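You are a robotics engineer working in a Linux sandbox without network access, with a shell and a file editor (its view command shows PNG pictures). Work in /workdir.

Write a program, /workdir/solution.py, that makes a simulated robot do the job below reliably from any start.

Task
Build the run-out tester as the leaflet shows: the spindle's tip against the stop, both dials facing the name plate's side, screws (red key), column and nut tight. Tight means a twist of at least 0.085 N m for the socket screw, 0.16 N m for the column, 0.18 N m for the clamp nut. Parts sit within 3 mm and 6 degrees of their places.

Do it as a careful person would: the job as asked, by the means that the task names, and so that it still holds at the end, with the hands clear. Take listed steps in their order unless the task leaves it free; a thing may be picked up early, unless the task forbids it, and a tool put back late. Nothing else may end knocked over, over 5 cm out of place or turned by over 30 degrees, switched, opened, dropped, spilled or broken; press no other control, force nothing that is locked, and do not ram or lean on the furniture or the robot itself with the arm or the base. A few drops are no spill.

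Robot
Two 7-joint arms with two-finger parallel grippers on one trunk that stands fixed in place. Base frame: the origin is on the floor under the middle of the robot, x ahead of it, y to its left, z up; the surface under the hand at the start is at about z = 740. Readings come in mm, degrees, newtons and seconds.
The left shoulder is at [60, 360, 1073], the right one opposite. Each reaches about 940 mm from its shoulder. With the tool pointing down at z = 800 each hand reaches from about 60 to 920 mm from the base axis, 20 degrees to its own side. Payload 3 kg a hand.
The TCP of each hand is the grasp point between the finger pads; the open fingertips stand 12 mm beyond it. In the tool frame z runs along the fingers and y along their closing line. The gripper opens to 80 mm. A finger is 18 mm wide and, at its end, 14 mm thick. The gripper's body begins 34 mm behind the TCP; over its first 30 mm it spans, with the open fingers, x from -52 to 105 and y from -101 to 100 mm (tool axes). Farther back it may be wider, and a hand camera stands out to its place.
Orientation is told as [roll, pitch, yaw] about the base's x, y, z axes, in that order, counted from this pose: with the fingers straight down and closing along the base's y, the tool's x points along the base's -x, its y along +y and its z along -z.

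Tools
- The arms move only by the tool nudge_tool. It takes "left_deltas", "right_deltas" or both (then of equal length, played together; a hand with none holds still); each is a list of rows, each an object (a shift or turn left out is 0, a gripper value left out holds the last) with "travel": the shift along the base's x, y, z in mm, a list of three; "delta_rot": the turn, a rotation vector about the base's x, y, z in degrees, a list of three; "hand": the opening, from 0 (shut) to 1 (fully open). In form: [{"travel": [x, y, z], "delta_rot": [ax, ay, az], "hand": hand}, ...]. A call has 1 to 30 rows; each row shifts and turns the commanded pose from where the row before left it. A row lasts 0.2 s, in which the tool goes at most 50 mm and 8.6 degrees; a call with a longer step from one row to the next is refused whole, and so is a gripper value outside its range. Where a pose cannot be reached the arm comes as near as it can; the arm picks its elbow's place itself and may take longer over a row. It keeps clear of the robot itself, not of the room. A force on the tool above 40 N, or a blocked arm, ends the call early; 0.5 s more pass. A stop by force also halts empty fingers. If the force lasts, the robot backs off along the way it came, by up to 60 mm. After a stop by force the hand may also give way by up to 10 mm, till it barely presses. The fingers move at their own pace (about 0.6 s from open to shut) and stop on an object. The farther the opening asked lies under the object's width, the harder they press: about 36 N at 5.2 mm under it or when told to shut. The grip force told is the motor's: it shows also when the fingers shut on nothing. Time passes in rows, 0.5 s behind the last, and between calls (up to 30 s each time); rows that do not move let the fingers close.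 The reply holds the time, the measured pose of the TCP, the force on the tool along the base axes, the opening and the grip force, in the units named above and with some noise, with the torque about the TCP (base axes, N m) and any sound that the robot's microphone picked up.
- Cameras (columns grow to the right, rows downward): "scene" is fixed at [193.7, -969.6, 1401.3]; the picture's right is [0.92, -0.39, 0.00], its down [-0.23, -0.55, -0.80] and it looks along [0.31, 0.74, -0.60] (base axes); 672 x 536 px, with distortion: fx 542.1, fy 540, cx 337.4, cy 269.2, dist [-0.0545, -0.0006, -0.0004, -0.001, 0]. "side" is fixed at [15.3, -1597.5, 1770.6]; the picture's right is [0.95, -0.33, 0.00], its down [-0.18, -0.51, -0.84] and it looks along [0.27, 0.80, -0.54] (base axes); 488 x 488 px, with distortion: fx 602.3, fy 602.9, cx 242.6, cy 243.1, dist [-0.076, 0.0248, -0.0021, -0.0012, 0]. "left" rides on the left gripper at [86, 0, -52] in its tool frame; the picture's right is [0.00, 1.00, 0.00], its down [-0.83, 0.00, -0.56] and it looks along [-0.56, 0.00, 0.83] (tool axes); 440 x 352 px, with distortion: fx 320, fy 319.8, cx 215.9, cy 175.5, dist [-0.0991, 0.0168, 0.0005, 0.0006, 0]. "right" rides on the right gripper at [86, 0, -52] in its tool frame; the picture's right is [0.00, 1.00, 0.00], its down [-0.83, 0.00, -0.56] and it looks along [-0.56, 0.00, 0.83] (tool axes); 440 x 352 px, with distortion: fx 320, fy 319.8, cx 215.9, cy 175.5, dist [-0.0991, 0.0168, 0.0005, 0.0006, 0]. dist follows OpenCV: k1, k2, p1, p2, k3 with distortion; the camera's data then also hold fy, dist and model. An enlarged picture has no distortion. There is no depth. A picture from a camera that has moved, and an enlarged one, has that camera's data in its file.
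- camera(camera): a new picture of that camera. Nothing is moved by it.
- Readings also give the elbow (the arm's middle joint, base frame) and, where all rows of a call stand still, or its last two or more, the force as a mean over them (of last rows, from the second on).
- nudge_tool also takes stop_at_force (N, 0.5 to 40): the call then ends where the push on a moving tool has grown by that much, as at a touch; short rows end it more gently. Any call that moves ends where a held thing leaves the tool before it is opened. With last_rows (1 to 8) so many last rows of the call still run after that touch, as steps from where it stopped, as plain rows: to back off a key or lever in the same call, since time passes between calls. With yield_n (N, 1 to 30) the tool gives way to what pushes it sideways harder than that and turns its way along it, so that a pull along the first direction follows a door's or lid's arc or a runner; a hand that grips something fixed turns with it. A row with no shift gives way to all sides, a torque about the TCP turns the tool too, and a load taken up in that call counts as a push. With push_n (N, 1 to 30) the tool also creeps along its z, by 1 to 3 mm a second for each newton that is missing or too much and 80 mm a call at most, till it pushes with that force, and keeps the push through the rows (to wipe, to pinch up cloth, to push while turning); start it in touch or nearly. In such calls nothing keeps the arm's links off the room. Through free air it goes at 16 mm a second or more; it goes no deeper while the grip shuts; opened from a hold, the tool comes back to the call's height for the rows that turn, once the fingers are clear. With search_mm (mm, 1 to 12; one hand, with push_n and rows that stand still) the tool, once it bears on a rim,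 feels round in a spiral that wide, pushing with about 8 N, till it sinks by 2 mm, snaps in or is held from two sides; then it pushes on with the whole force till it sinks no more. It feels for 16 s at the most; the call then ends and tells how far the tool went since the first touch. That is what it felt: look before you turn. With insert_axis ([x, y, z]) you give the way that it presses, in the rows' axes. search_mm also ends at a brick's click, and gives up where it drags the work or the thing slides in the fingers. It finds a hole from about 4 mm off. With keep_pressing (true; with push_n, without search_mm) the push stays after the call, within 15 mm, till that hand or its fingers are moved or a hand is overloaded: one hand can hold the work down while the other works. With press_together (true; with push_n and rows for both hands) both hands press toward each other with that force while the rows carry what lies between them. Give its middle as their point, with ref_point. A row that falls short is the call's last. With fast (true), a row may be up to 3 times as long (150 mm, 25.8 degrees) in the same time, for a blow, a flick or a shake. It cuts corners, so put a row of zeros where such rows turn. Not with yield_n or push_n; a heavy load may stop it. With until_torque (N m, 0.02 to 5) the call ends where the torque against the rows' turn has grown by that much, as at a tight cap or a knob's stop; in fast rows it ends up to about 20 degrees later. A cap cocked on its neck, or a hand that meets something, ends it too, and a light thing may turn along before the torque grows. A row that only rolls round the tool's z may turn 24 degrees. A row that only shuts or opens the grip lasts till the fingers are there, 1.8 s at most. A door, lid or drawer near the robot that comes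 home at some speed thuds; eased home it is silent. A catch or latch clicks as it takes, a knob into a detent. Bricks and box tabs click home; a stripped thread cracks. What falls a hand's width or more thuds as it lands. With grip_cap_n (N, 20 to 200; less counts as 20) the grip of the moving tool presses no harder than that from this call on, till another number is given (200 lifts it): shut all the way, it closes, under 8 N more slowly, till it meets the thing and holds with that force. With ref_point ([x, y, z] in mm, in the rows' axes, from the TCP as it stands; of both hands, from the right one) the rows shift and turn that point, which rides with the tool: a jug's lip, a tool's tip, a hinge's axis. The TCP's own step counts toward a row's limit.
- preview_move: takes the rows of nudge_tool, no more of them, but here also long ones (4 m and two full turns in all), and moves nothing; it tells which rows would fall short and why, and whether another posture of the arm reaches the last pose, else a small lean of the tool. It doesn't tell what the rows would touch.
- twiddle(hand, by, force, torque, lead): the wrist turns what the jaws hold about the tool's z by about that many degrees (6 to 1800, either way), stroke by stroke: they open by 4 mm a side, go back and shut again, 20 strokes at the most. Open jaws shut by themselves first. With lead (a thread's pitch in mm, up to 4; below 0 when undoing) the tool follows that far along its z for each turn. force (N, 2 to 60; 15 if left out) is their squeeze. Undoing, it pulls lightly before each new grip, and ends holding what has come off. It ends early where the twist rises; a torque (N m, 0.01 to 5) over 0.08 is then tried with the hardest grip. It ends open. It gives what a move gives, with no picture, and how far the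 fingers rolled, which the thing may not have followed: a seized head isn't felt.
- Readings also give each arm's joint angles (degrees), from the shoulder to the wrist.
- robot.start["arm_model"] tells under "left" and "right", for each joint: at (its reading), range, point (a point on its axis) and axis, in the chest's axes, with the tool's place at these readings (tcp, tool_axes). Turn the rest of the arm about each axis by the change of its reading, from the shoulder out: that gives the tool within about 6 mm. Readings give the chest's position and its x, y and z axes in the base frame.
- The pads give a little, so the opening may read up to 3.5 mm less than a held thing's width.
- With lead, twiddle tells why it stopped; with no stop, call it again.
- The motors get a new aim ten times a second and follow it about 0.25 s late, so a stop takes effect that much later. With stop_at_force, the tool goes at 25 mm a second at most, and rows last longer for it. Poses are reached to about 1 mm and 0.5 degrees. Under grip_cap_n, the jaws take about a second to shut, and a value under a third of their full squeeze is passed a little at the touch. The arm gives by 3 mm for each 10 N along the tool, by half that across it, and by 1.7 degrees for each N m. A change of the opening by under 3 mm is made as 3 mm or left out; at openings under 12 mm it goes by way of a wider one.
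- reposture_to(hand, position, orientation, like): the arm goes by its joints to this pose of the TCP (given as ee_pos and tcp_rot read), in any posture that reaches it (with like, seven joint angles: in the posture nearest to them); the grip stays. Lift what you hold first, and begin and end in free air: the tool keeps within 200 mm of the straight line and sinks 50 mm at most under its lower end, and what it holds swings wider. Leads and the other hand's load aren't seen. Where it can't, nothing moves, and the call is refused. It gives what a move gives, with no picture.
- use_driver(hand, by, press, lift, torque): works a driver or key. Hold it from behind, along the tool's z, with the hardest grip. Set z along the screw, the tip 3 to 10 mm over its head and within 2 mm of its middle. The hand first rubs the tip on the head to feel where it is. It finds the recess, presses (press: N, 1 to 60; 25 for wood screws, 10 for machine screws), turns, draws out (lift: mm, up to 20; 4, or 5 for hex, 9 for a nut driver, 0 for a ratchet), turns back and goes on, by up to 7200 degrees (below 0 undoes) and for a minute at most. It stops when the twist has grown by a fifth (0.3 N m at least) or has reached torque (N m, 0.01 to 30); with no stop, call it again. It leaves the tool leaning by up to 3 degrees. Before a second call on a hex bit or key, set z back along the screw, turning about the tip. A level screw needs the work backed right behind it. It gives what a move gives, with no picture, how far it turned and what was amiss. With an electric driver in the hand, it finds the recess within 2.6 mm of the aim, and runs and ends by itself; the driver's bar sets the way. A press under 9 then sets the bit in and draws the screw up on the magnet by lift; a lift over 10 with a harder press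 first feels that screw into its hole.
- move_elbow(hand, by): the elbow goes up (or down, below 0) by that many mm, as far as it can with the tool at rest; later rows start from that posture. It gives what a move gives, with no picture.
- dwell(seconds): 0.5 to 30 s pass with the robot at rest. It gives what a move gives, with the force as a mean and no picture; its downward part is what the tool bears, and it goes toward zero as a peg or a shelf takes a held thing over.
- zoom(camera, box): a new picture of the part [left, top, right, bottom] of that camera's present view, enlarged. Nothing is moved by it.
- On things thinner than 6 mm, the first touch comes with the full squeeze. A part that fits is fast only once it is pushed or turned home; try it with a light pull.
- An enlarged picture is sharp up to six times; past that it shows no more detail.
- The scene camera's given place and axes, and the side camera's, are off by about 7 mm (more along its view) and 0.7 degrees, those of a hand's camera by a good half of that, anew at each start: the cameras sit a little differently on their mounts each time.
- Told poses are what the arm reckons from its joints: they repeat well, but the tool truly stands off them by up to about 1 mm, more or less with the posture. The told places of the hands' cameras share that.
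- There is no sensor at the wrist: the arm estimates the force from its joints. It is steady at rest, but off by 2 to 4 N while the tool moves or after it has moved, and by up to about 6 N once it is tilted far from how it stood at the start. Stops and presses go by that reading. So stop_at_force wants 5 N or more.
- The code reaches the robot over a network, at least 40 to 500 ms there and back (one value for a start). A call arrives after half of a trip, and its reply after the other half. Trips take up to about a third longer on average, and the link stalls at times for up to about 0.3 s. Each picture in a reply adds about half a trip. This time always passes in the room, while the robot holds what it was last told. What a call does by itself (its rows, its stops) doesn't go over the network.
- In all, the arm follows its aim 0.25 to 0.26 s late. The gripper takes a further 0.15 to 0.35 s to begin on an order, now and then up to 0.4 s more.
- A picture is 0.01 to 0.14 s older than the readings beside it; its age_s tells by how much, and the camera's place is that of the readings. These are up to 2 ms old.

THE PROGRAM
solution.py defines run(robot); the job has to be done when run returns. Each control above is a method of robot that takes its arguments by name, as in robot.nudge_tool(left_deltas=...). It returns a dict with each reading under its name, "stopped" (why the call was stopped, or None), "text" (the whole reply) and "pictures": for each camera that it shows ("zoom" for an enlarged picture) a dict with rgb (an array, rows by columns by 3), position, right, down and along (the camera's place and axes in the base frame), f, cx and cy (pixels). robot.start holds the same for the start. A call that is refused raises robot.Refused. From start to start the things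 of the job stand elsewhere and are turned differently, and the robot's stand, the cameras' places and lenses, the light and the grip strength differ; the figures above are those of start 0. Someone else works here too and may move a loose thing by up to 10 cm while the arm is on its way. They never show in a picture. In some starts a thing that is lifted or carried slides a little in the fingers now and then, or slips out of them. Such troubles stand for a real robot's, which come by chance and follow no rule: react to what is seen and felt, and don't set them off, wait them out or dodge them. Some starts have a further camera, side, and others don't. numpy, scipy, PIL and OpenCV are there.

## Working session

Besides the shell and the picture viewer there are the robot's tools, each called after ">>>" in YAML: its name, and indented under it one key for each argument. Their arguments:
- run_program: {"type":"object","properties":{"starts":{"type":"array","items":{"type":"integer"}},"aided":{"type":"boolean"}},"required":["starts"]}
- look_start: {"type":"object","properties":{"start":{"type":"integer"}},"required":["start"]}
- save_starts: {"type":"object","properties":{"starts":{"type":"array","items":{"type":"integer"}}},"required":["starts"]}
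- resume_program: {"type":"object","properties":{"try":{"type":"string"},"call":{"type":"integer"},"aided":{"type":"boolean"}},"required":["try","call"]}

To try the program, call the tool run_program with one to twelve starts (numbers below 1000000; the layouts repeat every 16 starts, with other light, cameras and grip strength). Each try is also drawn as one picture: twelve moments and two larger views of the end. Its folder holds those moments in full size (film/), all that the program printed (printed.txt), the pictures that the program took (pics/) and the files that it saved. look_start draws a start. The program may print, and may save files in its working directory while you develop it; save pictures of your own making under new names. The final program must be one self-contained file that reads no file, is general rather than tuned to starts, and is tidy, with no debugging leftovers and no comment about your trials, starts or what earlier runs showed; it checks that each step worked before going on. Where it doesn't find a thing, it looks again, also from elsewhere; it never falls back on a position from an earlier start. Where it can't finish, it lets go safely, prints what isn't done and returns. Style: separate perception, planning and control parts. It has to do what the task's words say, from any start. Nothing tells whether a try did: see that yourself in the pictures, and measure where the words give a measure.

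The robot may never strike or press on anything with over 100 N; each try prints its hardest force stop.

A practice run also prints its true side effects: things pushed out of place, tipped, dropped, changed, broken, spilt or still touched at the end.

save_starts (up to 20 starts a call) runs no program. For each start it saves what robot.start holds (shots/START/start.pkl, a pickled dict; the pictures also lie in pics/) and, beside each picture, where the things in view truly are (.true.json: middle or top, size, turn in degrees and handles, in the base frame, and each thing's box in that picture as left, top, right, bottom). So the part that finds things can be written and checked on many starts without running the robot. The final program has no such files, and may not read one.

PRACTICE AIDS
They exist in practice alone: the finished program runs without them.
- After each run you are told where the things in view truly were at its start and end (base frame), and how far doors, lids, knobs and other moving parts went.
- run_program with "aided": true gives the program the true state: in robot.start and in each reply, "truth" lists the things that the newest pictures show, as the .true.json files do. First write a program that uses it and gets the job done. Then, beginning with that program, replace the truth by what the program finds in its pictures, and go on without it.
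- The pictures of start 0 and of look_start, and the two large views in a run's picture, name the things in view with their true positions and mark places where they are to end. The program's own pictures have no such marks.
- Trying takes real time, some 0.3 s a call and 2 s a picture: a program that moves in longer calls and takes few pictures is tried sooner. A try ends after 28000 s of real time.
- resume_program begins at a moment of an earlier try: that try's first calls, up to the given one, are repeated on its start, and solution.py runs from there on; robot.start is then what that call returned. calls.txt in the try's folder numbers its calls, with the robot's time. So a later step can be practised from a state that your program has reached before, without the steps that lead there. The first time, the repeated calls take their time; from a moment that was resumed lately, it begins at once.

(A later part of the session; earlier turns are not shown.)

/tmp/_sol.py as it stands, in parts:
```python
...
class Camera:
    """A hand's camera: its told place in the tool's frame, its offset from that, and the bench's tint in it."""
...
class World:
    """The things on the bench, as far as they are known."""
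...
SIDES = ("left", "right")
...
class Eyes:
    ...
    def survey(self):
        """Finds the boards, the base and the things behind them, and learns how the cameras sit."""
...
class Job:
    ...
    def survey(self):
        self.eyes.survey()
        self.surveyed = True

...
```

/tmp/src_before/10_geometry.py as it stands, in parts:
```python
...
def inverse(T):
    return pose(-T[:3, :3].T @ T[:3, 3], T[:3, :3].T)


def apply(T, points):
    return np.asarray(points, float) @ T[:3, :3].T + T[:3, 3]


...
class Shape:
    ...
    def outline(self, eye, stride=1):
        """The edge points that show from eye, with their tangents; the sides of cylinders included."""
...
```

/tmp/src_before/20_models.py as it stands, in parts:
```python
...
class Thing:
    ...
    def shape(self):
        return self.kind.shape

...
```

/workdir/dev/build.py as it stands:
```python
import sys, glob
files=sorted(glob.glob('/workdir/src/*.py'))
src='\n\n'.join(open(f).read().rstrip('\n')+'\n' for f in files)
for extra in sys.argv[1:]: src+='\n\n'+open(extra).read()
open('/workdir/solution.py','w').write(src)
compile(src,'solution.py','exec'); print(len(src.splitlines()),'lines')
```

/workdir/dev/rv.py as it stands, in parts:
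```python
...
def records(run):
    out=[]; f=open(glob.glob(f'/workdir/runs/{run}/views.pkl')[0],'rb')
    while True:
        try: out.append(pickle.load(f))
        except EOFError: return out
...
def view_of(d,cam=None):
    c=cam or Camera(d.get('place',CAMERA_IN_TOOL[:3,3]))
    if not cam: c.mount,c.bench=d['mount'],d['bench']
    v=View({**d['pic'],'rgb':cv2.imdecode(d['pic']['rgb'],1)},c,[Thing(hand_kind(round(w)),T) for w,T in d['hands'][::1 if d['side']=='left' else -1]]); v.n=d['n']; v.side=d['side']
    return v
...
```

```bash
cd /workdir; ls runs/039_start20; cat runs/039_start20/printed.txt | tail -20; tail -5 runs/039_start20/log.txt; tail -5 runs/039_start20/calls.txt; for s in 16 17 18 19 21 23; do echo "## $s"; grep -h "DROPPED\|RESULT\|TOO LONG\|SETBACK\|Traceback\|sweep" runs/039_start$s/log.txt | cut -c1-260; done
```

```text
calls.txt
film
film.png
log.txt
pics
printed.txt
solution.py
start.pkl
state_0.pkl
views.pkl
[0 t0 c0] ===== survey  0min
8 8.4 s camera
9 11.0 s reposture_to
10 11.1 s camera
11 13.6 s reposture_to
12 13.8 s camera
## 16
[89 t184 c47] DROPPED end stop [409. -98. 856.]
[95 t194 c48] RESULT end stop base 10s ('0.69', '[407.9, -97.5, 788.0] z[-0.0, -0.0, 1.0] yaw-126') [([408.0, -98.0, 788.0], 0)]
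[109 t217 c49] DROPPED end stop [ 636. -610.  811.]
[125 t246 c54] RESULT end stop far 29s ('0.93', '[634.7, -610.5, 766.0] z[0.0, -0.0, 1.0] yaw-143') [([635.0, -610.0, 766.0], 0)]
[145 t280 c55] DROPPED spindle [395. -83. 824.]
[154 t296 c60] RESULT spindle base 16s ('0.55', '[394.6, -79.8, 767.2] z[-0.08, -1.0, 0.02] yaw12') [([396.0, -80.0, 767.0], 89)]
[168 t317 c61] DROPPED spindle [ 484. -528.  791.]
[203 t383 c77] sweep [0.0198, 0.0148, 0.02]
[208 t390 c79] RESULT spindle far 73s ('0.76', '[483.8, -527.4, 755.0] z[-0.09, -1.0, 0.02] yaw171') [([484.0, -528.0, 754.0], 90)]
[228 t419 c80] DROPPED socket screw [ 425. -167.  835.]
[235 t432 c82] RESULT socket screw base 13s ('0.88', '[428.4, -170.0, 762.1] z[-0.94, 0.32, 0.13] yaw-73') [([375.0, 236.0, 754.0], 81), ([429.0, -170.0, 761.0], 81)]
[248 t453 c84] DROPPED socket screw [ 631. -554.  789.]
[281 t508 c92] sweep [0.0146, 0.0087, 0.0156]
[286 t515 c93] RESULT socket screw far 62s ('0.94', '[676.0, -570.0, 744.2] z[-0.23, 0.96, 0.13] yaw-155') [([375.0, 236.0, 754.0], 81), ([677.0, -570.0, 744.0], 81)]
[305 t539 c94] DROPPED spindle [419. -83. 805.]
[310 t544 c97] RESULT spindle base 5s ('0.65', '[419.3, -83.5, 769.0] z[-0.08, -1.0, 0.02] yaw-6') [([419.0, -83.0, 767.0], 89)]
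[324 t566 c98] DROPPED spindle [ 544. -654.  791.]
[340 t594 c106] RESULT spindle far 28s ('0.78', '[544.4, -652.2, 747.1] z[-0.08, -1.0, 0.02] yaw175') [([545.0, -653.0, 745.0], 89)]
[364 t654 c141] DROPPED dial [ 384. -110.  823.]
[369 t662 c145] RESULT dial base 8s ('0.90', '[384.1, -109.9, 771.1] z[-0.2, 0.98, -0.0] yaw12') [([384.0, -110.0, 771.0], 90), ([413.0, -548.0, 759.0], 90)]
[383 t684 c146] DROPPED dial [ 464. -584.  795.]
[400 t723 c164] RESULT dial far 38s ('1.11', '[463.3, -591.3, 750.3] z[-0.19, 0.98, 0.11] yaw11') [([464.0, -591.0, 749.0], 84), ([412.0, -549.0, 759.0], 90)]
[420 t761 c167] DROPPED clamp nut [368. -80. 806.]
[425 t769 c168] RESULT clamp nut base 8s ('1.08', '[367.5, -80.4, 772.0] z[-0.0, -0.0, 1.0] yaw35') [([368.0, -80.0, 772.0], 0)]
[439 t792 c169] DROPPED clamp nut [ 457. -557.  795.]
[472 t844 c176] sweep [0.0257, 0.0185, 0.0226]
[494 t874 c178] sweep [0.0382, 0.0278, 0.002]
[521 t929 c194] RESULT clamp nut far 137s ('0.69', '[459.8, -562.9, 772.5] z[0.0, -0.0, 1.0] yaw107') [([460.0, -563.0, 771.0], 6)]
## 17
[85 t174 c50] DROPPED clamp nut [382. 116. 820.]
[92 t186 c52] RESULT clamp nut base 12s ('1.18', '[381.7, 116.2, 772.0] z[0.0, 0.0, 1.0] yaw46') [([382.0, 116.0, 772.0], 0)]
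[106 t210 c52] DROPPED clamp nut [806. 425. 796.]
[139 t256 c59] sweep [0.0899, 0.1247, 0.0163]
[144 t264 c60] RESULT clamp nut far 54s ('0.97', '[805.6, 420.0, 750.0] z[0.0, 0.0, 1.0] yaw178') [([805.0, 420.0, 750.0], 0)]
[163 t296 c61] DROPPED column [379. 127. 843.]
[170 t308 c63] RESULT column base 12s ('0.77', '[409.4, 127.0, 773.7] z[-0.11, 0.99, -0.08] yaw172') [([409.0, 128.0, 773.0], 94)]
[184 t329 c64] DROPPED column [463. 531. 797.]
[206 t369 c73] RESULT column far 40s ('0.99', '[468.0, 533.1, 756.6] z[-0.17, 0.96, -0.24] yaw152') [([468.0, 533.0, 756.0], 104)]
[227 t412 c86] DROPPED vee block [405.  44. 824.]
[232 t418 c90] RESULT vee block base 6s ('1.16', '[409.4, 40.6, 779.0] z[-0.0, -0.0, 1.0] yaw-113') [([410.0, 40.0, 779.0], 0), ([252.0, 465.0, 767.0], 0)]
[247 t443 c91] DROPPED vee block [820. 282. 803.]
[265 t472 c95] sweep [0.0983, 0.1332, 0.029]
[270 t479 c97] RESULT vee block far 36s ('0.80', '[820.1, 282.3, 757.0] z[-0.0, -0.0, 1.0] yaw-113') [([820.0, 282.0, 757.0], 0), ([252.0, 465.0, 767.0], 0)]
[312 t534 c100] DROPPED socket screw [430.  88. 802.]
[317 t540 c101] RESULT socket screw base 6s ('1.16', '[429.4, 86.2, 766.1] z[0.14, 0.98, 0.13] yaw-160') [([429.0, 86.0, 766.0], 81), ([388.0, 392.0, 754.0], 81)]
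[331 t558 c102] DROPPED socket screw [536. 524. 790.]
[364 t606 c109] sweep [0.0944, 0.1279, 0.0284]
[374 t620 c111] RESULT socket screw far 61s ('0.90', '[551.1, 569.1, 744.2] z[-0.98, 0.17, 0.13] yaw68') [([551.0, 569.0, 744.0], 81), ([388.0, 392.0, 754.0], 81)]
[393 t648 c113] DROPPED guide rod [397.  88. 846.]
[398 t654 c115] RESULT guide rod base 6s ('0.99', '[421.4, 171.0, 766.0] z[-0.27, -0.96, 0.0] yaw-16') [([412.0, 140.0, 766.0], 90)]
[402 t661 c117] SETBACK the guide rod is not where it was
[421 t685 c118] DROPPED socket screw [389.  50. 834.]
[426 t690 c120] RESULT socket screw base 6s ('1.19', '[397.7, 63.0, 766.2] z[-0.95, 0.27, 0.13] yaw-54') [([397.0, 63.0, 766.0], 81), ([388.0, 392.0, 754.0], 81)]
[440 t712 c120] DROPPED socket screw [680. 640. 790.]
[473 t755 c126] sweep [0.1005, 0.1326, 0.0288]
[478 t761 c127] RESULT socket screw far 49s ('0.98', '[679.8, 637.8, 744.1] z[-0.97, 0.2, 0.13] yaw-92') [([680.0, 637.0, 744.0], 81), ([388.0, 392.0, 754.0], 81)]
[498 t791 c129] DROPPED dial [440.  39. 827.]
[503 t796 c134] RESULT dial base 5s ('0.63', '[442.7, 32.0, 771.1] z[-0.58, 0.81, 0.0] yaw36') [([444.0, 33.0, 771.0], 90), ([382.0, -360.0, 759.0], 90)]
[518 t820 c135] DROPPED dial [737. 164. 796.]
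[555 t890 c153] sweep [0.1313, 0.1503, 0.0327]
[577 t927 c162] sweep [0.03, 0.0301, 0.0005]
[606 t994 c182] RESULT dial far 173s False [([738.0, 167.0, 799.0], 97), ([382.0, -360.0, 759.0], 90)]
[606 t994 c182] TOO LONG
## 18
[85 t167 c47] DROPPED socket screw [428.  50. 831.]
[90 t171 c48] RESULT socket screw base 5s ('1.17', '[431.4, 44.9, 766.1] z[0.7, -0.7, 0.13] yaw-145') [([443.0, 431.0, 754.0], 81), ([431.0, 45.0, 766.0], 81)]
[104 t199 c49] DROPPED socket screw [456. 631. 790.]
[121 t233 c55] RESULT socket screw far 34s ('0.86', '[443.5, 431.3, 754.2] z[0.96, -0.25, 0.13] yaw94') [([443.0, 431.0, 754.0], 81), ([239.0, 919.0, 4.0], 81)]
[141 t265 c58] DROPPED dial [498.   9. 824.]
[146 t270 c62] RESULT dial base 5s ('0.90', '[494.1, 13.1, 771.1] z[0.9, -0.44, 0.0] yaw64') [([595.0, -347.0, 758.0], 83), ([495.0, 13.0, 771.0], 90)]
[161 t296 c63] DROPPED dial [724. 263. 794.]
[194 t358 c86] sweep [0.1057, 0.1631, 0.0155]
[199 t366 c88] RESULT dial far 70s ('0.85', '[724.9, 265.3, 762.8] z[0.91, -0.4, 0.13] yaw61') [([595.0, -347.0, 758.0], 83), ([725.0, 266.0, 762.0], 82)]
[222 t414 c102] DROPPED clamp nut [400.  26. 830.]
[227 t420 c103] RESULT clamp nut base 6s ('1.08', '[400.1, 24.3, 772.0] z[0.0, -0.0, 1.0] yaw8') [([400.0, 25.0, 772.0], 0)]
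[242 t446 c107] DROPPED clamp nut [680. 628. 795.]
[275 t490 c115] sweep [0.0932, 0.155, 0.0156]
[287 t509 c116] sweep [0.0272, 0.0285, 0.0021]
[352 t618 c135] RESULT clamp nut far 172s ('0.31', '[217.5, 77.3, 760.4] z[-0.03, -1.0, 0.0] yaw178') [([836.0, 2079.0, 16.0], 90)]
[352 t618 c135] TOO LONG
[372 t648 c136] DROPPED column [463.  61. 835.]
[379 t657 c139] RESULT column base 9s ('0.64', '[463.9, 63.1, 773.6] z[-0.24, -0.97, -0.08] yaw-164') [([465.0, 63.0, 773.0], 94)]
[394 t682 c140] DROPPED column [463. 616. 797.]
[427 t741 c150] sweep [0.0761, 0.1494, 0.0156]
[451 t785 c155] sweep [0.031, 0.034, 0.0063]
[491 t859 c173] RESULT column far 177s False [([588.0, 1363.0, 12.0], 95)]
[491 t859 c173] TOO LONG
## 19
[60 t134 c42] DROPPED guide rod [386. -39. 872.]
[97 t199 c55] sweep [0.0021, 0.0008, 0.0004]
[109 t222 c59] RESULT guide rod base 89s ('0.57', '[356.7, 64.4, 749.7] z[-1.0, 0.04, 0.0] yaw-92') [([386.0, -38.0, 812.0], 0)]
[119 t244 c61] SETBACK the guide rod was missed
[140 t274 c64] DROPPED clamp nut [399. -39. 809.]
[145 t279 c65] RESULT clamp nut base 5s ('1.09', '[401.4, -32.1, 772.0] z[-0.0, -0.0, 1.0] yaw-115') [([401.0, -32.0, 772.0], 0)]
[159 t299 c66] DROPPED clamp nut [ 532. -622.  795.]
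[181 t336 c71] RESULT clamp nut far 37s ('0.64', '[531.4, -621.9, 750.0] z[-0.0, -0.0, 1.0] yaw62') [([530.0, -621.0, 750.0], 0)]
[199 t364 c73] DROPPED dial [360. -86. 834.]
[204 t370 c76] RESULT dial base 6s ('0.89', '[360.4, -86.0, 771.1] z[-0.78, 0.63, 0.0] yaw51') [([359.0, -86.0, 771.0], 90), ([544.0, -444.0, 759.0], 90)]
[218 t390 c76] DROPPED dial [ 504. -520.  795.]
[245 t450 c94] RESULT dial far 60s ('0.96', '[504.3, -520.2, 749.1] z[-0.78, 0.63, -0.0] yaw51') [([503.0, -520.0, 749.0], 90), ([544.0, -444.0, 759.0], 90)]
[265 t481 c95] DROPPED vee block [363.   1. 823.]
[270 t486 c97] RESULT vee block base 5s ('1.30', '[383.5, 16.3, 769.0] z[0.76, 0.65, 0.0] yaw116') [([384.0, 17.0, 769.0], 90), ([285.0, 228.0, 767.0], 0)]
[284 t510 c97] DROPPED vee block [480. 564. 793.]
[301 t549 c105] RESULT vee block far 40s ('1.27', '[480.0, 563.3, 747.0] z[0.76, 0.65, -0.0] yaw93') [([480.0, 564.0, 747.0], 90), ([285.0, 228.0, 767.0], 0)]
[393 t671 c113] DROPPED sleeve [409. -26. 826.]
[398 t676 c113] RESULT sleeve base 5s ('0.97', '[406.2, -31.2, 776.0] z[0.05, -1.0, 0.0] yaw-177') [([405.0, -31.0, 776.0], 91)]
[412 t697 c114] DROPPED sleeve [ 555. -635.  800.]
[449 t751 c122] sweep [0.0356, 0.0268, 0.0282]
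[454 t759 c122] RESULT sleeve far 62s ('0.87', '[723.2, -671.6, 755.5] z[-0.29, -0.96, 0.0] yaw-17') [([722.0, -670.0, 754.0], 90)]
[497 t824 c130] DROPPED washer [380. -84. 831.]
[502 t830 c131] RESULT washer base 6s ('1.46', '[380.5, -84.3, 766.0] z[-0.0, -0.0, 1.0] yaw62') [([380.0, -85.0, 766.0], 0)]
## 21
[59 t139 c40] DROPPED guide rod [422.  18. 873.]
[104 t249 c54] sweep [0.0147, 0.0166, 0.0008]
[130 t301 c59] sweep [0.0025, 0.0018, 0.0008]
[135 t311 c59] RESULT guide rod base 172s False [([422.0, 18.0, 807.0], 0)]
[135 t311 c59] TOO LONG
[156 t353 c61] DROPPED socket screw [431.  76. 816.]
[161 t358 c63] RESULT socket screw base 6s ('1.30', '[422.5, 80.5, 766.2] z[-0.65, -0.75, 0.13] yaw74') [([524.0, 462.0, 754.0], 81), ([423.0, 81.0, 766.0], 81)]
[175 t386 c63] DROPPED socket screw [760. 217. 791.]
[208 t448 c73] sweep [0.0471, 0.107, 0.0006]
[230 t485 c76] sweep [0.0088, 0.0146, 0.0007]
[267 t557 c86] RESULT socket screw far 171s False [([524.0, 462.0, 754.0], 81), ([752.0, 214.0, 797.0], 84)]
[267 t557 c86] TOO LONG
[310 t627 c88] DROPPED sleeve [460.  47. 846.]
[315 t633 c89] RESULT sleeve base 6s ('0.96', '[465.5, 46.7, 776.0] z[0.03, -1.0, 0.0] yaw-178') [([466.0, 47.0, 776.0], 90)]
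[330 t661 c89] DROPPED sleeve [462. 643. 799.]
[347 t700 c97] RESULT sleeve far 39s ('1.03', '[460.4, 643.9, 754.0] z[-0.03, 1.0, 0.0] yaw-179') [([461.0, 644.0, 754.0], 90)]
[367 t734 c98] DROPPED dial [374.  74. 831.]
[373 t749 c101] RESULT dial base 14s ('0.76', '[371.2, 72.7, 771.1] z[0.59, -0.81, 0.0] yaw-144') [([428.0, -274.0, 759.0], 90), ([375.0, 75.0, 771.0], 90)]
[387 t777 c101] DROPPED dial [779. 398. 795.]
[420 t849 c125] sweep [0.088, 0.1218, 0.016]
[425 t857 c127] RESULT dial far 80s ('1.13', '[780.2, 391.6, 749.1] z[0.48, -0.88, 0.0] yaw-151') [([428.0, -274.0, 759.0], 90), ([780.0, 392.0, 749.0], 90)]
## 23
[61 t136 c44] DROPPED dial [562.  92. 821.]
[68 t147 c46] RESULT dial base 11s ('1.01', '[562.0, 90.9, 771.1] z[-0.51, 0.86, 0.0] yaw31') [([562.0, 92.0, 771.0], 90), ([532.0, -370.0, 759.0], 90)]
[82 t168 c47] DROPPED dial [805. 107. 794.]
[98 t204 c62] RESULT dial far 36s ('1.00', '[806.4, 88.7, 757.1] z[-0.24, 0.94, 0.22] yaw-59') [([806.0, 90.0, 756.0], 79), ([532.0, -370.0, 759.0], 90)]
[118 t236 c63] DROPPED socket screw [559.  33. 829.]
[123 t241 c65] RESULT socket screw base 5s ('1.39', '[559.2, 32.8, 766.1] z[0.27, 0.95, 0.13] yaw-50') [([653.0, 485.0, 754.0], 81), ([559.0, 34.0, 766.0], 81)]
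[137 t262 c65] DROPPED socket screw [801. 326. 790.]
[170 t310 c73] sweep [0.0031, 0.0134, 0.0021]
[175 t317 c74] RESULT socket screw far 55s ('0.98', '[810.2, 299.5, 744.2] z[0.79, 0.6, 0.13] yaw-69') [([653.0, 485.0, 754.0], 81), ([809.0, 301.0, 744.0], 81)]
[218 t381 c76] DROPPED socket screw [540.  51. 820.]
[223 t390 c78] RESULT socket screw base 8s ('1.25', '[536.2, 47.8, 766.2] z[0.81, 0.57, 0.13] yaw174') [([653.0, 485.0, 754.0], 81), ([536.0, 49.0, 766.0], 81)]
[237 t411 c79] DROPPED socket screw [494. 612. 790.]
[270 t467 c85] sweep [0.0078, 0.0307, 0.004]
[275 t477 c86] RESULT socket screw far 66s ('0.80', '[489.2, 615.7, 744.2] z[0.65, 0.75, 0.13] yaw-55') [([653.0, 485.0, 754.0], 81), ([488.0, 617.0, 744.0], 81)]
[288 t495 c87] SETBACK the guide rod has slipped out
[302 t515 c87] SETBACK the end stop was missed
[321 t541 c88] DROPPED spindle [587.  27. 813.]
[366 t636 c111] sweep [0.0093, 0.03, 0.0028]
[373 t650 c116] RESULT spindle base 110s ('0.46', '[588.4, 27.7, 767.2] z[1.0, -0.06, 0.02] yaw-96') [([589.0, 28.0, 767.0], 89)]
[382 t666 c116] SETBACK the spindle has slipped out
[403 t700 c118] DROPPED washer [593.  77. 801.]
[408 t705 c119] RESULT washer base 5s ('1.53', '[593.9, 77.0, 766.0] z[-0.0, -0.0, 1.0] yaw100') [([593.0, 77.0, 766.0], 0)]
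[423 t731 c119] DROPPED washer [503. 657. 789.]
[440 t760 c123] RESULT washer far 28s ('1.38', '[506.4, 659.3, 744.0] z[-0.0, -0.0, 1.0] yaw-120') [([505.0, 660.0, 744.0], 0)]
[483 t820 c126] DROPPED sleeve [604.  32. 841.]
[488 t826 c127] RESULT sleeve base 5s ('0.93', '[605.3, 48.3, 775.8] z[-0.09, -1.0, 0.0] yaw-5') [([605.0, 49.0, 776.0], 90)]
```

```bash
cd /workdir && grep -h "MB" runs/039_start*/log.txt | sed 's/.*MB/MB/' | cut -c1-30 | tr '\n' ';'; echo; grep -h "MB" runs/038_start*/log.txt | sed 's/.*MB/MB/' | cut -c1-10 | tr '\n' ';'; echo; free -m; cat /sys/fs/cgroup/memory.max /sys/fs/cgroup/memory.events 2>/dev/null; cat /sys/fs/cgroup/memory/memory.oom_control 2>/dev/null; dmesg 2>/dev/null | tail -5; df -h /tmp /workdir | cat; ps aux --sort=-rss | head -5 | cut -c1-160; cat src/00_head.py; cat src/30_view.py
```

```text
MB 1431;MB 1431 grip 32.9 base [394.1,;MB 1388;MB 1388 grip 37.2 base [414.0,;MB 1405;MB 1405 grip 24.1 base [450.1,;MB 1385;MB 1385 grip 35.1 base [383.6,;MB 1398;MB 1398 grip 26.0 base [425.0,;MB 1397;MB 1397 grip 21.2 base [579.3,;
MB 493;MB 539 gri;MB 465;MB 465 gri;MB 464;MB 513 gri;MB 465;MB 570 gri;MB 500;MB 500 gri;MB 465;MB 582 gri;MB 514;MB 554 gri;
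               total        used        free      shared  buff/cache   available
Mem:            3984         291        3770          13          92        3693
Swap:              0           0           0
oom_kill_disable 0
under_oom 0
oom_kill 0
Filesystem      Size  Used Avail Use% Mounted on
/dev/vda        252G  6.1G   76G   8% /
/dev/vda        252G  6.1G   76G   8% /
USER       PID %CPU %MEM    VSZ   RSS TTY      STAT START   TIME COMMAND
root         1  0.3  0.3  68924 15572 ?        S<Ll Dec29   3:46 /process_api --firecracker-init --addr 0.0.0.0:2024 --max-ws-buffer-size 32768 --block-local-co
agent    12663  0.0  0.1   7112  4220 ?        R    02:58   0:00 ps aux --sort=-rss
agent      435  0.0  0.0   6024  3492 ?        Ss   Dec29   0:01 bash /dev/fd/3
"""Builds the run-out tester with two arms and their hand cameras."""

import contextlib
import itertools
from collections import Counter
from dataclasses import dataclass, field, replace
from functools import cached_property, lru_cache

import cv2
import numpy as np
from scipy.spatial import ConvexHull, cKDTree
from scipy.spatial.transform import Rotation
# ======================================================================================
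# Perception: pictures
# ======================================================================================

PIXEL_ORIGIN = 0.5
EDGE_CONTRAST = 5.0
DIRECTIONS = 8


def ramp(x, low, high):
    return np.clip((x - low) / (high - low), 0, 1)


def colour_norm(d):
    """The size of a colour difference, with hue counting more than brightness."""
    grey = d.mean(axis=-1)
    return np.sqrt(grey ** 2 + 1.5 * ((d - grey[..., None]) ** 2).sum(axis=-1))


def edge_quality(along, across):
    """From 0 to 1: how surely a change of colour along a normal is an edge with that normal."""
    clean = np.maximum(along - 0.7 * across - 1.0, 0)
    return clean ** 2 / (clean ** 2 + EDGE_CONTRAST ** 2) * (0.7 + 0.3 * clean / (clean + 25))


def tints(rgb, blur):
    """Redness, greenness and brightness on a log scale; shade changes only the last."""
    r, g, b = np.moveaxis(np.log(cv2.GaussianBlur(rgb.astype(np.float32), (0, 0), blur) + 4), -1, 0)
    return np.stack([r - b, g - (r + b) / 2, (r + g + b) / 3], axis=-1)


class Camera:
    """A hand's camera: its told place in the tool's frame, its offset from that, and the bench's tint in it."""

    def __init__(self, place):
        self.place, self.mount = place, np.eye(4)
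        self.bench = np.zeros(3, np.float32)

    def balance(self, rgb):
        """Finds the bench's tint in a wide picture: it is common there, and so is the boards' redder one."""
        t = tints(rgb, 1.5).reshape(-1, 3)
        counts, reds, greens = np.histogram2d(t[:, 0], t[:, 1], (80, 60), ((-0.4, 1.2), (-0.25, 0.35)))
        counts = cv2.GaussianBlur(counts, (0, 0), 1.5)
        both = counts[:-18] * np.sqrt(counts[18:])
        i, j = np.unravel_index(both.argmax(), both.shape)
        near = (np.abs(t[:, 0] - reds[i]) < 0.07) & (np.abs(t[:, 1] - greens[j]) < 0.035)
        self.bench = np.median(t[near], axis=0)


class View:
    """One picture with its camera. hands are the robot's hands as things, the camera's own first."""

    def __init__(self, picture, camera, hands):
        self.rgb, self.camera, self.hands = np.asarray(picture["rgb"]), camera, hands
        u, _, vt = np.linalg.svd(np.column_stack([picture["right"], picture["down"], picture["along"]]))
        self.told = pose(apply(hands[0].T, camera.place), u @ vt)
        self.f = np.array([picture["f"], picture.get("fy", picture["f"])], float)
        self.c = np.array([picture["cx"], picture["cy"]], float)
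        self.dist = np.asarray(picture.get("dist", np.zeros(5)), float)
        self.size = np.array(self.rgb.shape[1::-1])
        self.tones = np.sqrt(cv2.GaussianBlur(self.rgb.astype(np.float32), (0, 0), 0.7) + 6) * 16
        self.place()

    def place(self, correction=np.eye(4)):
        self.T = correction @ self.told @ self.camera.mount
        self.eye = self.T[:3, 3]

    def project(self, points):
        """Pixel positions of base-frame points; points behind the camera land far outside."""
        q = (points - self.eye) @ self.T[:3, :3]
        z = np.maximum(q[..., 2], 1e-3)
        x, y = q[..., 0] / z, q[..., 1] / z
        if self.dist.any():
            k1, k2, p1, p2, _ = self.dist
            r2 = np.minimum(x * x + y * y, 1.5)
            g = 1 + r2 * (k1 + r2 * k2)
            x, y = x * g + 2 * p1 * x * y + p2 * (r2 + 2 * x * x), y * g + p1 * (r2 + 2 * y * y) + 2 * p2 * x * y
        return np.clip(np.stack([x, y], axis=-1) * self.f + self.c - PIXEL_ORIGIN, -9999, 9999)

    def rays(self, pixels):
        K = np.array([[self.f[0], 0, self.c[0]], [0, self.f[1], self.c[1]], [0, 0, 1]])
        pixels = np.asarray(pixels, float).reshape(-1, 1, 2) + PIXEL_ORIGIN
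        xy = cv2.undistortPoints(pixels, K, self.dist)[:, 0]
        return unit(np.column_stack([xy, np.ones(len(xy))]) @ self.T[:3, :3].T)

    def on_level(self, pixels, z):
        """Where the sight lines of pixels meet a level plane."""
        rays = self.rays(pixels)
        return self.eye + rays * ((z - self.eye[2]) / np.minimum(rays[:, 2], -1e-3))[:, None]

    def inside(self, pixels, margin=0):
        return ((pixels >= margin) & (pixels <= self.size - 1 - margin)).all(axis=-1)

    def scale(self, point):
        """Pixels per millimetre at a point."""
        return self.f[0] / max((point - self.eye) @ self.T[:3, 2], 1.0)

    def sees(self, points, others=(), but=None):
        """Which points are in the picture and not behind the hands or other things, but one."""
        seen = self.inside(self.project(points), 3)
        if seen.any():
            middle = points.mean(0)
            spread = np.linalg.norm(points - middle, axis=1).max()
            sight = unit(self.eye - middle)
            for thing, shrink in [(t, -1.0) for t in self.hands] + [(t, 0.7) for t in others]:
                off = thing.centre - middle
                if seen.any() and thing is not but and np.linalg.norm(off - sight * max(off @ sight, 0)) < spread + thing.shape.radius:
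                    back = inverse(thing.T)
                    seen[seen] = ~thing.shape.hides(apply(back, points[seen]), apply(back, self.eye), shrink)
        return seen

    def silhouette(self, things, grow=0):
        """A mask of the pixels that things cover, grown or shrunk by some pixels."""
        mask = np.zeros(self.size[::-1], np.uint8)
        for thing in things:
            for hull, _ in thing.shape.solids:
                corners = apply(thing.T, hull.points[hull.vertices])
                corners = corners[(corners - self.eye) @ self.T[:3, 2] > 25]
                if len(corners) > 2:
                    cv2.fillConvexPoly(mask, cv2.convexHull(np.rint(self.project(corners)).astype(np.int32)), 1)
        kernel = np.ones((2 * abs(int(grow)) + 1,) * 2, np.uint8)
        return (cv2.dilate if grow > 0 else cv2.erode)(mask, kernel).astype(bool)

    def colours(self, boards=()):
        """For each pixel and each colour, from 0 to 1: how much the pixel is of that colour."""
        red, green, bright = np.moveaxis(tints(self.rgb, 0.9 if self.dist.any() else 1.4) - self.camera.bench, -1, 0)
        wooden = self.silhouette(boards, -2)
        maps = np.zeros((*red.shape, len(COLOURS)), np.float32)
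        maps[..., GREEN] = ramp(green - 0.15 * red, 0.12, 0.32) * ramp(-red, -0.4, -0.1)
        maps[..., GOLD] = ramp(green, 0.04, 0.14) * ramp(red, 0.35, 0.7)
        maps[..., BLUE] = ramp(-red, 0.45, 0.75) * (1 - maps[..., GREEN])
        maps[..., RED] = ramp(-green, 0.2, 0.4) * ramp(red, 0.3, 0.6)
        plain = np.clip(1 - maps.sum(axis=-1), 0, 1)
        neutral = plain * np.where(wooden, ramp(-red, -0.38, -0.15), ramp(-red - green, 0.04, 0.15))
        maps[..., WOOD] = plain * ramp(red, 0.2, 0.38)
        maps[..., BENCH] = np.clip(plain - neutral - maps[..., WOOD], 0, 1) * ramp(bright, -1.2, -0.8)
        maps[..., GREY] = neutral
        maps[..., LIGHT] = np.maximum(neutral * ramp(bright, -1.0, -0.5), plain * ramp(bright, 0.5, 0.7))
        maps[..., DARK] = plain * ramp(-bright, 0.3, 0.7) * np.maximum(neutral, 0.6 * ramp(-bright, 1.2, 1.9))
        return maps

    def stands_out(self, face):
        """For the pixels of a mask that covers a plain steel face, from 0 to 1: how much brighter or warmer each is."""
        v, u = np.nonzero(face)
        shades = tints(self.rgb, 1.2)[v, u]
        terms = np.column_stack([((u - u.mean()) / 100) ** i * ((v - v.mean()) / 100) ** j for i in range(4) for j in range(4 - i)])
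        off, few = shades - np.median(shades, axis=0), slice(None, None, len(u) // 3000 + 1)
        for scale in (0.4, 0.2, 0.1, 0.06):
            weights = 1 / (1 + (np.linalg.norm(off[few], axis=1, keepdims=True) / scale) ** 2)
            off = shades - terms @ np.linalg.lstsq(terms[few] * weights, shades[few] * weights, rcond=None)[0]
        return np.maximum(ramp(off[:, 2], 0.08, 0.3), ramp(off[:, 0], 0.04, 0.12))

    def changes(self, before, but):
        """For each pixel, from 0 to 1: how it differs from an earlier view from about here; some things are left out."""
        grid = np.dstack(np.meshgrid(*map(np.arange, self.size)))
        pixels = before.project(self.on_level(grid, TABLE_Z + 5)).reshape(grid.shape)
        then, kernel = sample(before.tones, pixels), np.ones((3, 3), np.uint8)
        then *= np.median(self.tones / then, axis=(0, 1))
        beyond = self.tones - np.clip(self.tones, cv2.erode(then, kernel), cv2.dilate(then, kernel))
        counts = before.inside(pixels, 2) & ~self.silhouette(but, 3) & ~self.silhouette(self.hands + before.hands, 8)
        return ramp(colour_norm(beyond), 4, 14) * counts

    def contrast(self, pixels, normals, reach, step):
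        """Edge strength along the normals, from -reach to reach steps, and across them."""
        offsets = np.arange(-reach - 1, reach + 2) * step
        across = normals[:, ::-1] * (1, -1)
        image = self.tones if step <= 1 else cv2.GaussianBlur(self.tones, (0, 0), 0.5 * step)
        lanes = [sample(image, (pixels + across * side * step)[:, None] + offsets[None, :, None] * normals[:, None])
                 for side in (-1, 0, 1)]
        mean = sum(lanes) / 3
        return colour_norm(mean[:, 2:] - mean[:, :-2]), colour_norm(lanes[2] - lanes[0])[:, 1:-1]


def sample(image, pixels):
    """An image's values at a grid of pixel positions."""
    u, v = pixels[..., 0].astype(np.float32), pixels[..., 1].astype(np.float32)
    planes = [image[..., i:i + 4] for i in range(0, image.shape[2], 4)] if image.ndim == 3 else [image]
    return np.dstack([cv2.remap(np.ascontiguousarray(plane), u, v, cv2.INTER_LINEAR, borderMode=cv2.BORDER_REPLICATE)
                      for plane in planes])


class Patch:
    """A view redrawn on a plane through the pose T, with res mm to a cell.

    layers holds, for each edge direction and then for each colour, how well each cell shows it."""

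    def __init__(self, view, colours, covered, T, res, half):
        self.view, self.T, self.res, self.half = view, T, res, np.broadcast_to(half, 2)
        u, v = np.meshgrid(*(np.arange(-n, n + 1) * res for n in self.half))
        self.points = apply(T, np.dstack([u, v, 0 * u]))
        pixels = view.project(self.points)
        blur = 0.4 * res * view.scale(T[:3, 3])
        soften = lambda image: cv2.GaussianBlur(image, (0, 0), blur) if blur > 0.7 else image
        self.valid = view.inside(pixels, 1) & (sample(covered.astype(np.float32), pixels)[..., 0] < 0.5)
        tones = sample(soften(view.tones), pixels)
        gain = 0.25 * max(1.0, 0.4 / blur) ** 0.7
        du, dv = (gain * cv2.Sobel(tones, cv2.CV_32F, *order) for order in ((1, 0), (0, 1)))
        angles = np.pi * np.arange(DIRECTIONS) / DIRECTIONS
        along = np.stack([colour_norm(du * np.float32(np.cos(a)) + dv * np.float32(np.sin(a))) for a in angles])
        strongest = along.max(axis=0)
        ridge = ramp(strongest / (cv2.blur(strongest, (5, 5)) + 1), 0.8, 1.3)
        edges = ridge * edge_quality(0.7 * along, np.roll(along, DIRECTIONS // 2, axis=0))
        edges = [0.3 * e + 0.7 * cv2.dilate(e, np.ones((3, 3), np.uint8)) for e in edges]
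        self.layers = np.concatenate([edges, np.moveaxis(sample(soften(colours), pixels), -1, 0)])
        self.blank(~self.valid)

    def blank(self, cells):
        self.valid &= ~cells
        self.layers[:, cells] = 0.25

    def cells(self, points):
        """Where the sight lines of points cross the patch, in cells from its middle."""
        back = inverse(self.T)
        eye, points = apply(back, self.view.eye), apply(back, points)
        return (eye[:2] + (points[..., :2] - eye[:2]) * eye[2] / (eye[2] - points[..., 2:])) / self.res


def direction_layer(along):
    """The layer that shows edges which run along these 2D vectors."""
    return np.rint(np.arctan2(along[..., 0], -along[..., 1]) * DIRECTIONS / np.pi).astype(int) % DIRECTIONS
```

```bash
cd /workdir && cat dev/resurvey.py; cat dev/rv.py; cat dev/lib.py | head -30
```

```text
"""Replays the survey of runs from their views."""
import sys; sys.path.insert(0,'/workdir/dev'); from rv import *
import types
def resurvey(run,parts=True):
    f=f'/workdir/runs/{run}/'
    st=[s for s in glob.glob(f+'state_*.pkl') if 30<int(s.split('_')[-1][:-4])<52]
    d=pickle.load(open(st[0],'rb')); R=between(records(run),0,d['n'])
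    arms=[types.SimpleNamespace(side=s,sign=1 if s=='left' else -1,camera=Camera([r for r in R if r['side']==s][0].get('place',CAMERA_IN_TOOL[:3,3]))) for s in SIDES]
    rig=types.SimpleNamespace(arms=arms,other=lambda a:a)
    class E(Eyes):
        def view(s,arm=None,points=None):
            r=R.pop(0); return view_of(r,arms[r['side']=='right'].camera)
        def overview(s,*a,**k): return s.view()
        def go_and_see(s,*a,**k): pass
        def arm_for(s,p): return arms[0]
        def find(s,*a):
            if parts: return Eyes.find(s,*a)
    import sol,os
    if not os.path.exists(f+'first.pkl'): sol.LOOKOUTS=sol.LOOKOUTS[:2]
    w=World(); e=E(rig,w,types.SimpleNamespace(park=lambda a:None)); e.survey()
    return e,w,d,arms
if __name__=='__main__':
  for run in sys.argv[1:]:
    e,w,d,arms=resurvey(run,False)
    print(run,np.round(d['scores'][:3],2),np.round([t.score for t in w.fixtures[:3]],2),w.base.T[:3,3].round(1),d['things'][0][1][:3,3].round(1),*[f"{a.camera.mount[:3,3].round(1)} {rotvec(a.camera.mount[:3,:3]).round(2)}" for a in arms])
"""Replay helpers for views.pkl of a run."""
import sys,time; sys.path.insert(0,'/workdir/dev'); from lib import *
S=load(); from sol import *
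KINDS={k.name:k for k in PARTS+(BASE,VEE_BOARD,GAUGE_BOARD,LEAFLET)}
def records(run):
    out=[]; f=open(glob.glob(f'/workdir/runs/{run}/views.pkl')[0],'rb')
    while True:
        try: out.append(pickle.load(f))
        except EOFError: return out
def _thing(k,T): return Thing(KINDS[k] if isinstance(k,str) else Kind('rag',Shape(8,SOFT).solid(k),SOFT),T)
def world_of(d):
    th=[_thing(*t) for t in d['things']]; w=World(); n=len(w.parts); nb=d.get('nb',2)
    w.base,w.boards,w.scenery,w.parts=th[0],th[1:1+nb],th[1+nb:-n],th[-n:]; w.built=[w.parts[i] for i in d.get('built',[])]
    return w
def view_of(d,cam=None):
    c=cam or Camera(d.get('place',CAMERA_IN_TOOL[:3,3]))
    if not cam: c.mount,c.bench=d['mount'],d['bench']
    v=View({**d['pic'],'rgb':cv2.imdecode(d['pic']['rgb'],1)},c,[Thing(hand_kind(round(w)),T) for w,T in d['hands'][::1 if d['side']=='left' else -1]]); v.n=d['n']; v.side=d['side']
    return v
def between(R,a,b): return [d for d in R if a<=d['n']<=b]
def evid(w,views,*but): return Evidence(views,[t for t in w.fixtures if t.kind.colour!=SOFT],w.known(*but))
def part(w,name,i=0): return [p for p in w.parts if p.kind.name.startswith(name)][i]
if __name__=='__main__':
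    ims=[]
    for spec in sys.argv[1:]:   # run:a:b[:name[:i]]
        run,a,b,*nm=spec.split(':'); 
        for d in between(records(run),int(a),int(b)):
            w=world_of(d); v=view_of(d); th=[t for t in w.things() if t.kind.colour!=SOFT]
            if nm and nm[0]=='raw': im=v.rgb.copy()
            else: im=draw(v,[part(w,nm[0],int(nm[1]) if nm[1:] else 0)] if nm else th,1,th)
            cv2.putText(im,f"{run[-2:]}:{d['n']}",(3,14),0,0.5,(255,255,0)); ims.append(im)
    grid(ims,min(3,len(ims)) if len(ims)!=4 else 2)
import sys, glob, pickle, json, numpy as np, cv2
def load(upto='99'):
    src=''.join(open(f).read()+'\n\n' for f in sorted(glob.glob('/workdir/src/*.py')) if f.split('/')[-1][:2]<=upto)
    open('/tmp/_sol.py','w').write(src)
    g={'__name__':'sol'}
    import types; m=types.ModuleType('sol'); sys.modules['sol']=m
    exec(compile(src,'/tmp/_sol.py','exec'),m.__dict__)
    return m
def draw(view,things,k=2,others=(),crop=None,size=300):
    import sol
    im=view.rgb; off=np.zeros(2)
    if crop is not None:
        c=view.project(crop[0]); h=crop[1]*view.scale(crop[0]); k=size/(2*h); off=c-h
        im=cv2.warpAffine(im,np.array([[k,0,-k*off[0]],[0,k,-k*off[1]]]),(size,size),flags=cv2.INTER_CUBIC)
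    else: im=cv2.resize(im,None,fx=k,fy=k,interpolation=cv2.INTER_CUBIC); off=np.array([.5/k-.5]*2)
    im=im.copy()
    cols=[(255,0,0),(0,255,0),(0,255,255),(255,0,255),(255,255,0)]
    for i,t in enumerate(things):
        if t.T is None: continue
        p,_=t.shape.outline(sol.apply(sol.inverse(t.T),view.eye)); p=sol.apply(t.T,p)
        for q in view.project(p[view.sees(p,[o for o in others if o is not t])]):
            q=(q-off)*k; cv2.circle(im,(int(q[0]*16),int(q[1]*16)),10,cols[i%5],-1,cv2.LINE_AA,4)
    return im
def grid(ims,cols,out='/tmp/m.png'):
    H=max(i.shape[0] for i in ims);W=max(i.shape[1] for i in ims)
    M=np.zeros((H*((len(ims)+cols-1)//cols),W*cols,3),np.uint8)
    for k,i in enumerate(ims): M[H*(k//cols):H*(k//cols)+i.shape[0],W*(k%cols):W*(k%cols)+i.shape[1]]=i
    cv2.imwrite(out,M[:,:,::-1])
def survey(n):
    f=glob.glob(f'/workdir/runs/00[78]_start{16+n}/log.pkl')[0]
```

```bash
cd /workdir && cat > /tmp/mem.py <<'EOF'
import sys; sys.path.insert(0,'/workdir/dev'); from resurvey import *
import resource, sol
def mb(): return resource.getrusage(0).ru_maxrss//1000
def wrap(owner,name):
    f=getattr(owner,name)
    def g(*a,**k):
        m=mb(); t=time.time(); r=f(*a,**k); print(name,m,'->',mb(),f'{time.time()-t:.1f}s'); return r
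    setattr(owner,name,g)
for n in ('find_boards','find_scenery','find_base','calibrate','find'): wrap(Eyes,n)
wrap(sol,'find_mount'); wrap(Camera,'balance')
import resurvey as rs
f='/workdir/runs/039_start19/'
R=records('039_start19')[:24]
arms=[types.SimpleNamespace(side=s,sign=1 if s=='left' else -1,camera=Camera([r for r in R if r['side']==s][0].get('place'))) for s in SIDES]
rig=types.SimpleNamespace(arms=arms,other=lambda a:a)
class E(Eyes):
    def view(s,arm=None,points=None):
        r=R.pop(0); return view_of(r,arms[r['side']=='right'].camera)
    def overview(s,*a,**k): return s.view()
    def go_and_see(s,*a,**k): pass
    def arm_for(s,p): return arms[0]
w=World(); e=E(rig,w,types.SimpleNamespace(park=lambda a:None)); print(mb()); e.survey(); print(mb())
EOF
python /tmp/mem.py
```

```text
115
balance 118 -> 119 0.0s
find_mount 119 -> 1420 3.9s
balance 1420 -> 1420 0.0s
find_mount 1420 -> 1420 2.8s
find_boards 1420 -> 1420 2.1s
find_scenery 1420 -> 1420 0.6s
find_base 1420 -> 1420 0.5s
calibrate 1420 -> 1420 5.8s
find 1420 -> 1420 7.0s
find 1420 -> 1420 15.7s
1420
```

```bash
cd /workdir && diff /tmp/src_before/40_search.py src/40_search.py | head -30; diff /tmp/src_before/20_models.py src/20_models.py; diff /tmp/src_before/10_geometry.py src/10_geometry.py; sed -n 160,190p src/20_models.py; grep -n "def find_mount" -A16 runs/038_start85/solution.py | head -40; cat >> /tmp/mem2.py <<'EOF'
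import sys; sys.path.insert(0,'/workdir/dev'); from rv import *
for run in ('039_start19','038_start85'):
  for r in records(run)[:6]:
    v=view_of(r); h=v.hands[0]; print(run,r['hands'][0][0],r['hands'][1][0],len(h.shape.outline(apply(inverse(h.T),v.eye))[0]),apply(inverse(h.T),v.eye).round(1))
EOF
python /tmp/mem2.py
```

```text
146,157c146,158
<     res = 6.0
<     layers, middle = ground_layers(views, TABLE_Z + 35, res)
<     blue = cv2.morphologyEx((layers[DIRECTIONS + BLUE] > 0.5).astype(np.uint8), cv2.MORPH_OPEN, np.ones((7, 7), np.uint8))
<     labels = cv2.connectedComponents(blue)[1]
<     for label in 1 + np.argsort(-np.bincount(labels.ravel())[1:]):
<         spread = res * (np.argwhere(labels == label)[:, ::-1] - np.array(blue.shape[::-1]) // 2) + middle[:2, 3]
<         centre = spread.mean(0)
<         if centre[0] > beyond and len(spread) * res ** 2 > 8000:
<             levels = ((spread - centre + 25 * unit(spread - centre + 1e-6), 0), (0.6 * (spread - centre), 85))
<             heap = [np.column_stack([outline, np.full(len(outline), z)]) for outline, z in levels]
<             return Thing(Kind("rag", Shape(8, SOFT).solid(np.vstack(heap)), SOFT), pose((*centre, TABLE_Z)))
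<     return None
---
>     outlines = []
>     for view in views:
>         blue = cv2.morphologyEx((view.colours()[..., BLUE] > 0.3).astype(np.uint8), cv2.MORPH_CLOSE, np.ones((7, 7), np.uint8))
>         for contour in cv2.findContours(blue, cv2.RETR_EXTERNAL, cv2.CHAIN_APPROX_SIMPLE)[0]:
>             outline = view.on_level(contour[:, 0], TABLE_Z + 25)[:, :2]
>             if outline[:, 0].mean() > beyond and cv2.contourArea(outline.astype(np.float32)) > 8000:
>                 outlines.append(outline)
>     if not outlines:
>         return None
>     centre = np.vstack(outlines).mean(0)
>     spread = np.vstack(outlines) - centre
>     heap = [np.column_stack([share * spread, np.full(len(spread), z)]) for share, z in ((1.05, 0), (0.5, 85))]
>     return Thing(Kind("rag", Shape(8, SOFT).solid(np.vstack(heap)), SOFT), pose((*centre, TABLE_Z)))
203c204
<             self.discount(view, colours, fixtures)
---
# Edges on the side of a fingertip that faces the camera, as (mm from the pad's face, z) at both ends.
FINGER_MARKS = (((9.2, -5), (9.2, 7)), ((14.3, -5), (14.3, 7)), ((1, 8.95), (8, 8.95)), ((10, 9.15), (13, 9.15)),
                ((1, -6.2), (6.5, -6.2)))


def hand_shape(opening):
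    """The gripper, its camera and the last link, in the tool's frame. Its edges are marks on the fingertips."""
    return hand_kind(round(opening)).shape


@lru_cache(maxsize=None)
def hand_kind(opening):
    shape = Shape(3, DARK)
    for sign in (-1, 1):
        def slab(half_x, inner, outer, z):
            return rectangle((-half_x, half_x), (sign * (opening / 2 + inner), sign * (opening / 2 + outer)), z)
        shape.solid(np.vstack([slab(6.5, 0, 13, 12), slab(9, 0, 14.5, 9.5), slab(9, 0, 14.5, -6)]))
        shape.solid(np.vstack([slab(9, 6, 14.5, -6), slab(10.5, 16, 26, -23)]))
        shape.solid(np.vstack([slab(10.5, 11, 26, -23), slab(10.5, 11, 26, -34)]))
    shape.box((-21, 21), (-102, 102), (-100, -34)).box((-52, -21), (-15, 15), (-100, -40))
    shape.solid(np.array([(x, y, z) for y in (-14, 14) for x, z in ((90, -46), (112, -68), (96, -83), (73, -62))]))
    shape.solid(np.array([(x, y, z) for y in (-7, 7) for x, z in ((21, -89), (21, -104), (80, -66), (85, -78))]))
    shape.turned((46, -215, -100, 0, 0)).box((-15, 15), (-104, -60), (-122, -100))
    shape.solid(np.vstack([rectangle((0, 100), (-32, 32), z) for z in (-148, -110)]) @ turn(Z, 135).T)
    shape.spacing = 0.8
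    for sign, ends in itertools.product((-1, 1), FINGER_MARKS):
        shape.line(*((9, sign * (opening / 2 + y), z) for y, z in ends))
    return Kind("hand", shape, DARK)
039_start19 80.0 80.0 417 [ 86.1  -1.  -52.2]
039_start19 80.0 80.0 405 [ 87.3  -0.7 -50.9]
039_start19 80.0 80.0 417 [ 86.1  -1.  -52.2]
039_start19 80.0 80.0 405 [ 87.3  -0.7 -50.9]
039_start19 80.0 80.0 417 [ 86.1  -1.  -52.2]
039_start19 80.0 80.0 405 [ 87.3  -0.7 -50.9]
038_start85 80.0 80.0 416 [ 86.7   0.8 -51.9]
038_start85 80.0 80.0 402 [ 85.7   0.6 -50.7]
038_start85 80.0 80.0 416 [ 86.7   0.8 -51.9]
038_start85 80.0 80.0 402 [ 85.7   0.6 -50.7]
038_start85 80.0 80.0 416 [ 86.7   0.8 -51.9]
038_start85 80.0 80.0 416 [ 86.7   0.8 -51.9]
```

```bash
cd /workdir && ls runs/038_start85 | head -30 | tr '\n' ' '; python dev/build.py >/dev/null; diff <(grep -n "def \|^class " runs/038_start85/solution.py | sed 's/^[0-9]*://' ) <(grep -n "def \|^class " solution.py | sed 's/^[0-9]*://') | grep "^[<>]" | head -50
```

```text
calls.txt film film.png log.txt pics printed.txt solution.py start.pkl state_0.pkl state_1147.pkl state_1192.pkl state_1210.pkl state_133.pkl state_147.pkl state_1557.pkl state_163.pkl state_230.pkl state_285.pkl state_367.pkl state_37.pkl state_434.pkl state_447.pkl state_462.pkl state_492.pkl state_520.pkl state_547.pkl state_557.pkl state_588.pkl state_67.pkl state_670.pkl >     def stands_out(self, face):
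>     def changes(self, before, but):
> def find_mount(views):
<     def discount(view, colours, fixtures):
>     def discount(view, colours, fixtures, known):
>     def heed(self, changes):
< class Failure(Exception):
> class Setback(Exception):
> class Slip(Setback):
> class Failure(Setback):
>     def in_reach(self, points):
>     def check_holds(self, reply):
<     def overview(self, arm, point, distance, pitch=34):
>     def overview(self, arm, point, distance, pitch=34, yaw=0):
>     def look_out(self, arm, x, y, distance, pitch, yaw):
>         def any_seen(points):
>     def new_places(self, kind, near):
<     def check_hold(self, arm):
>         def stops(count, degrees, span, pace, twist):
< def run(robot):
< class Abort(BaseException): pass
< def log(*a):
< def _fmt(T): return f'{T[:3,3].round(1).tolist()} z{T[:3,2].round(2).tolist()} yaw{heading(T[:3,0]):.0f}'
< def _logged_call(self,tool,**k):
< def _things(w): return [(t.kind.name if t.kind.colour!=SOFT else t.shape.corners,t.T) for t in w.fixtures+w.parts]
< def _logged_view(self,arm,points=None):
< def _wrap(cls,name,after=None,before=None):
<     def g(self,*a,**k):
< def save_state(job,tag):
< def _thing(k,T): return Thing(_KINDS[k] if isinstance(k,str) else Kind('rag',Shape(8,SOFT).solid(k),SOFT),T)
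< def load_world(d):
< def load_job(robot,path):
<         def __getattr__(s,n): return getattr(robot,n)
< def _c(c): return f"{c.arm.side[0]} w{c.grasp.width:.0f} o{c.opening:.0f} lean{angle_between(c.T[:3,2],-Z):.0f} c{c.cost:.1f} G{c.grasp.T[:3,3].round().tolist()}"
< def _pl(pl): return 'None' if pl is None else f'{pl.cost:.1f} {_c(pl.take)} | {_c(pl.put)}'+(f' | HO lean{angle_between(pl.give.T[:3,2],-Z):.0f} {pl.give.T[:3,3].round()}' if pl.give else '')
< def _p(s,arm,path,opening=None,**o):
< def main(job): job.run()
```

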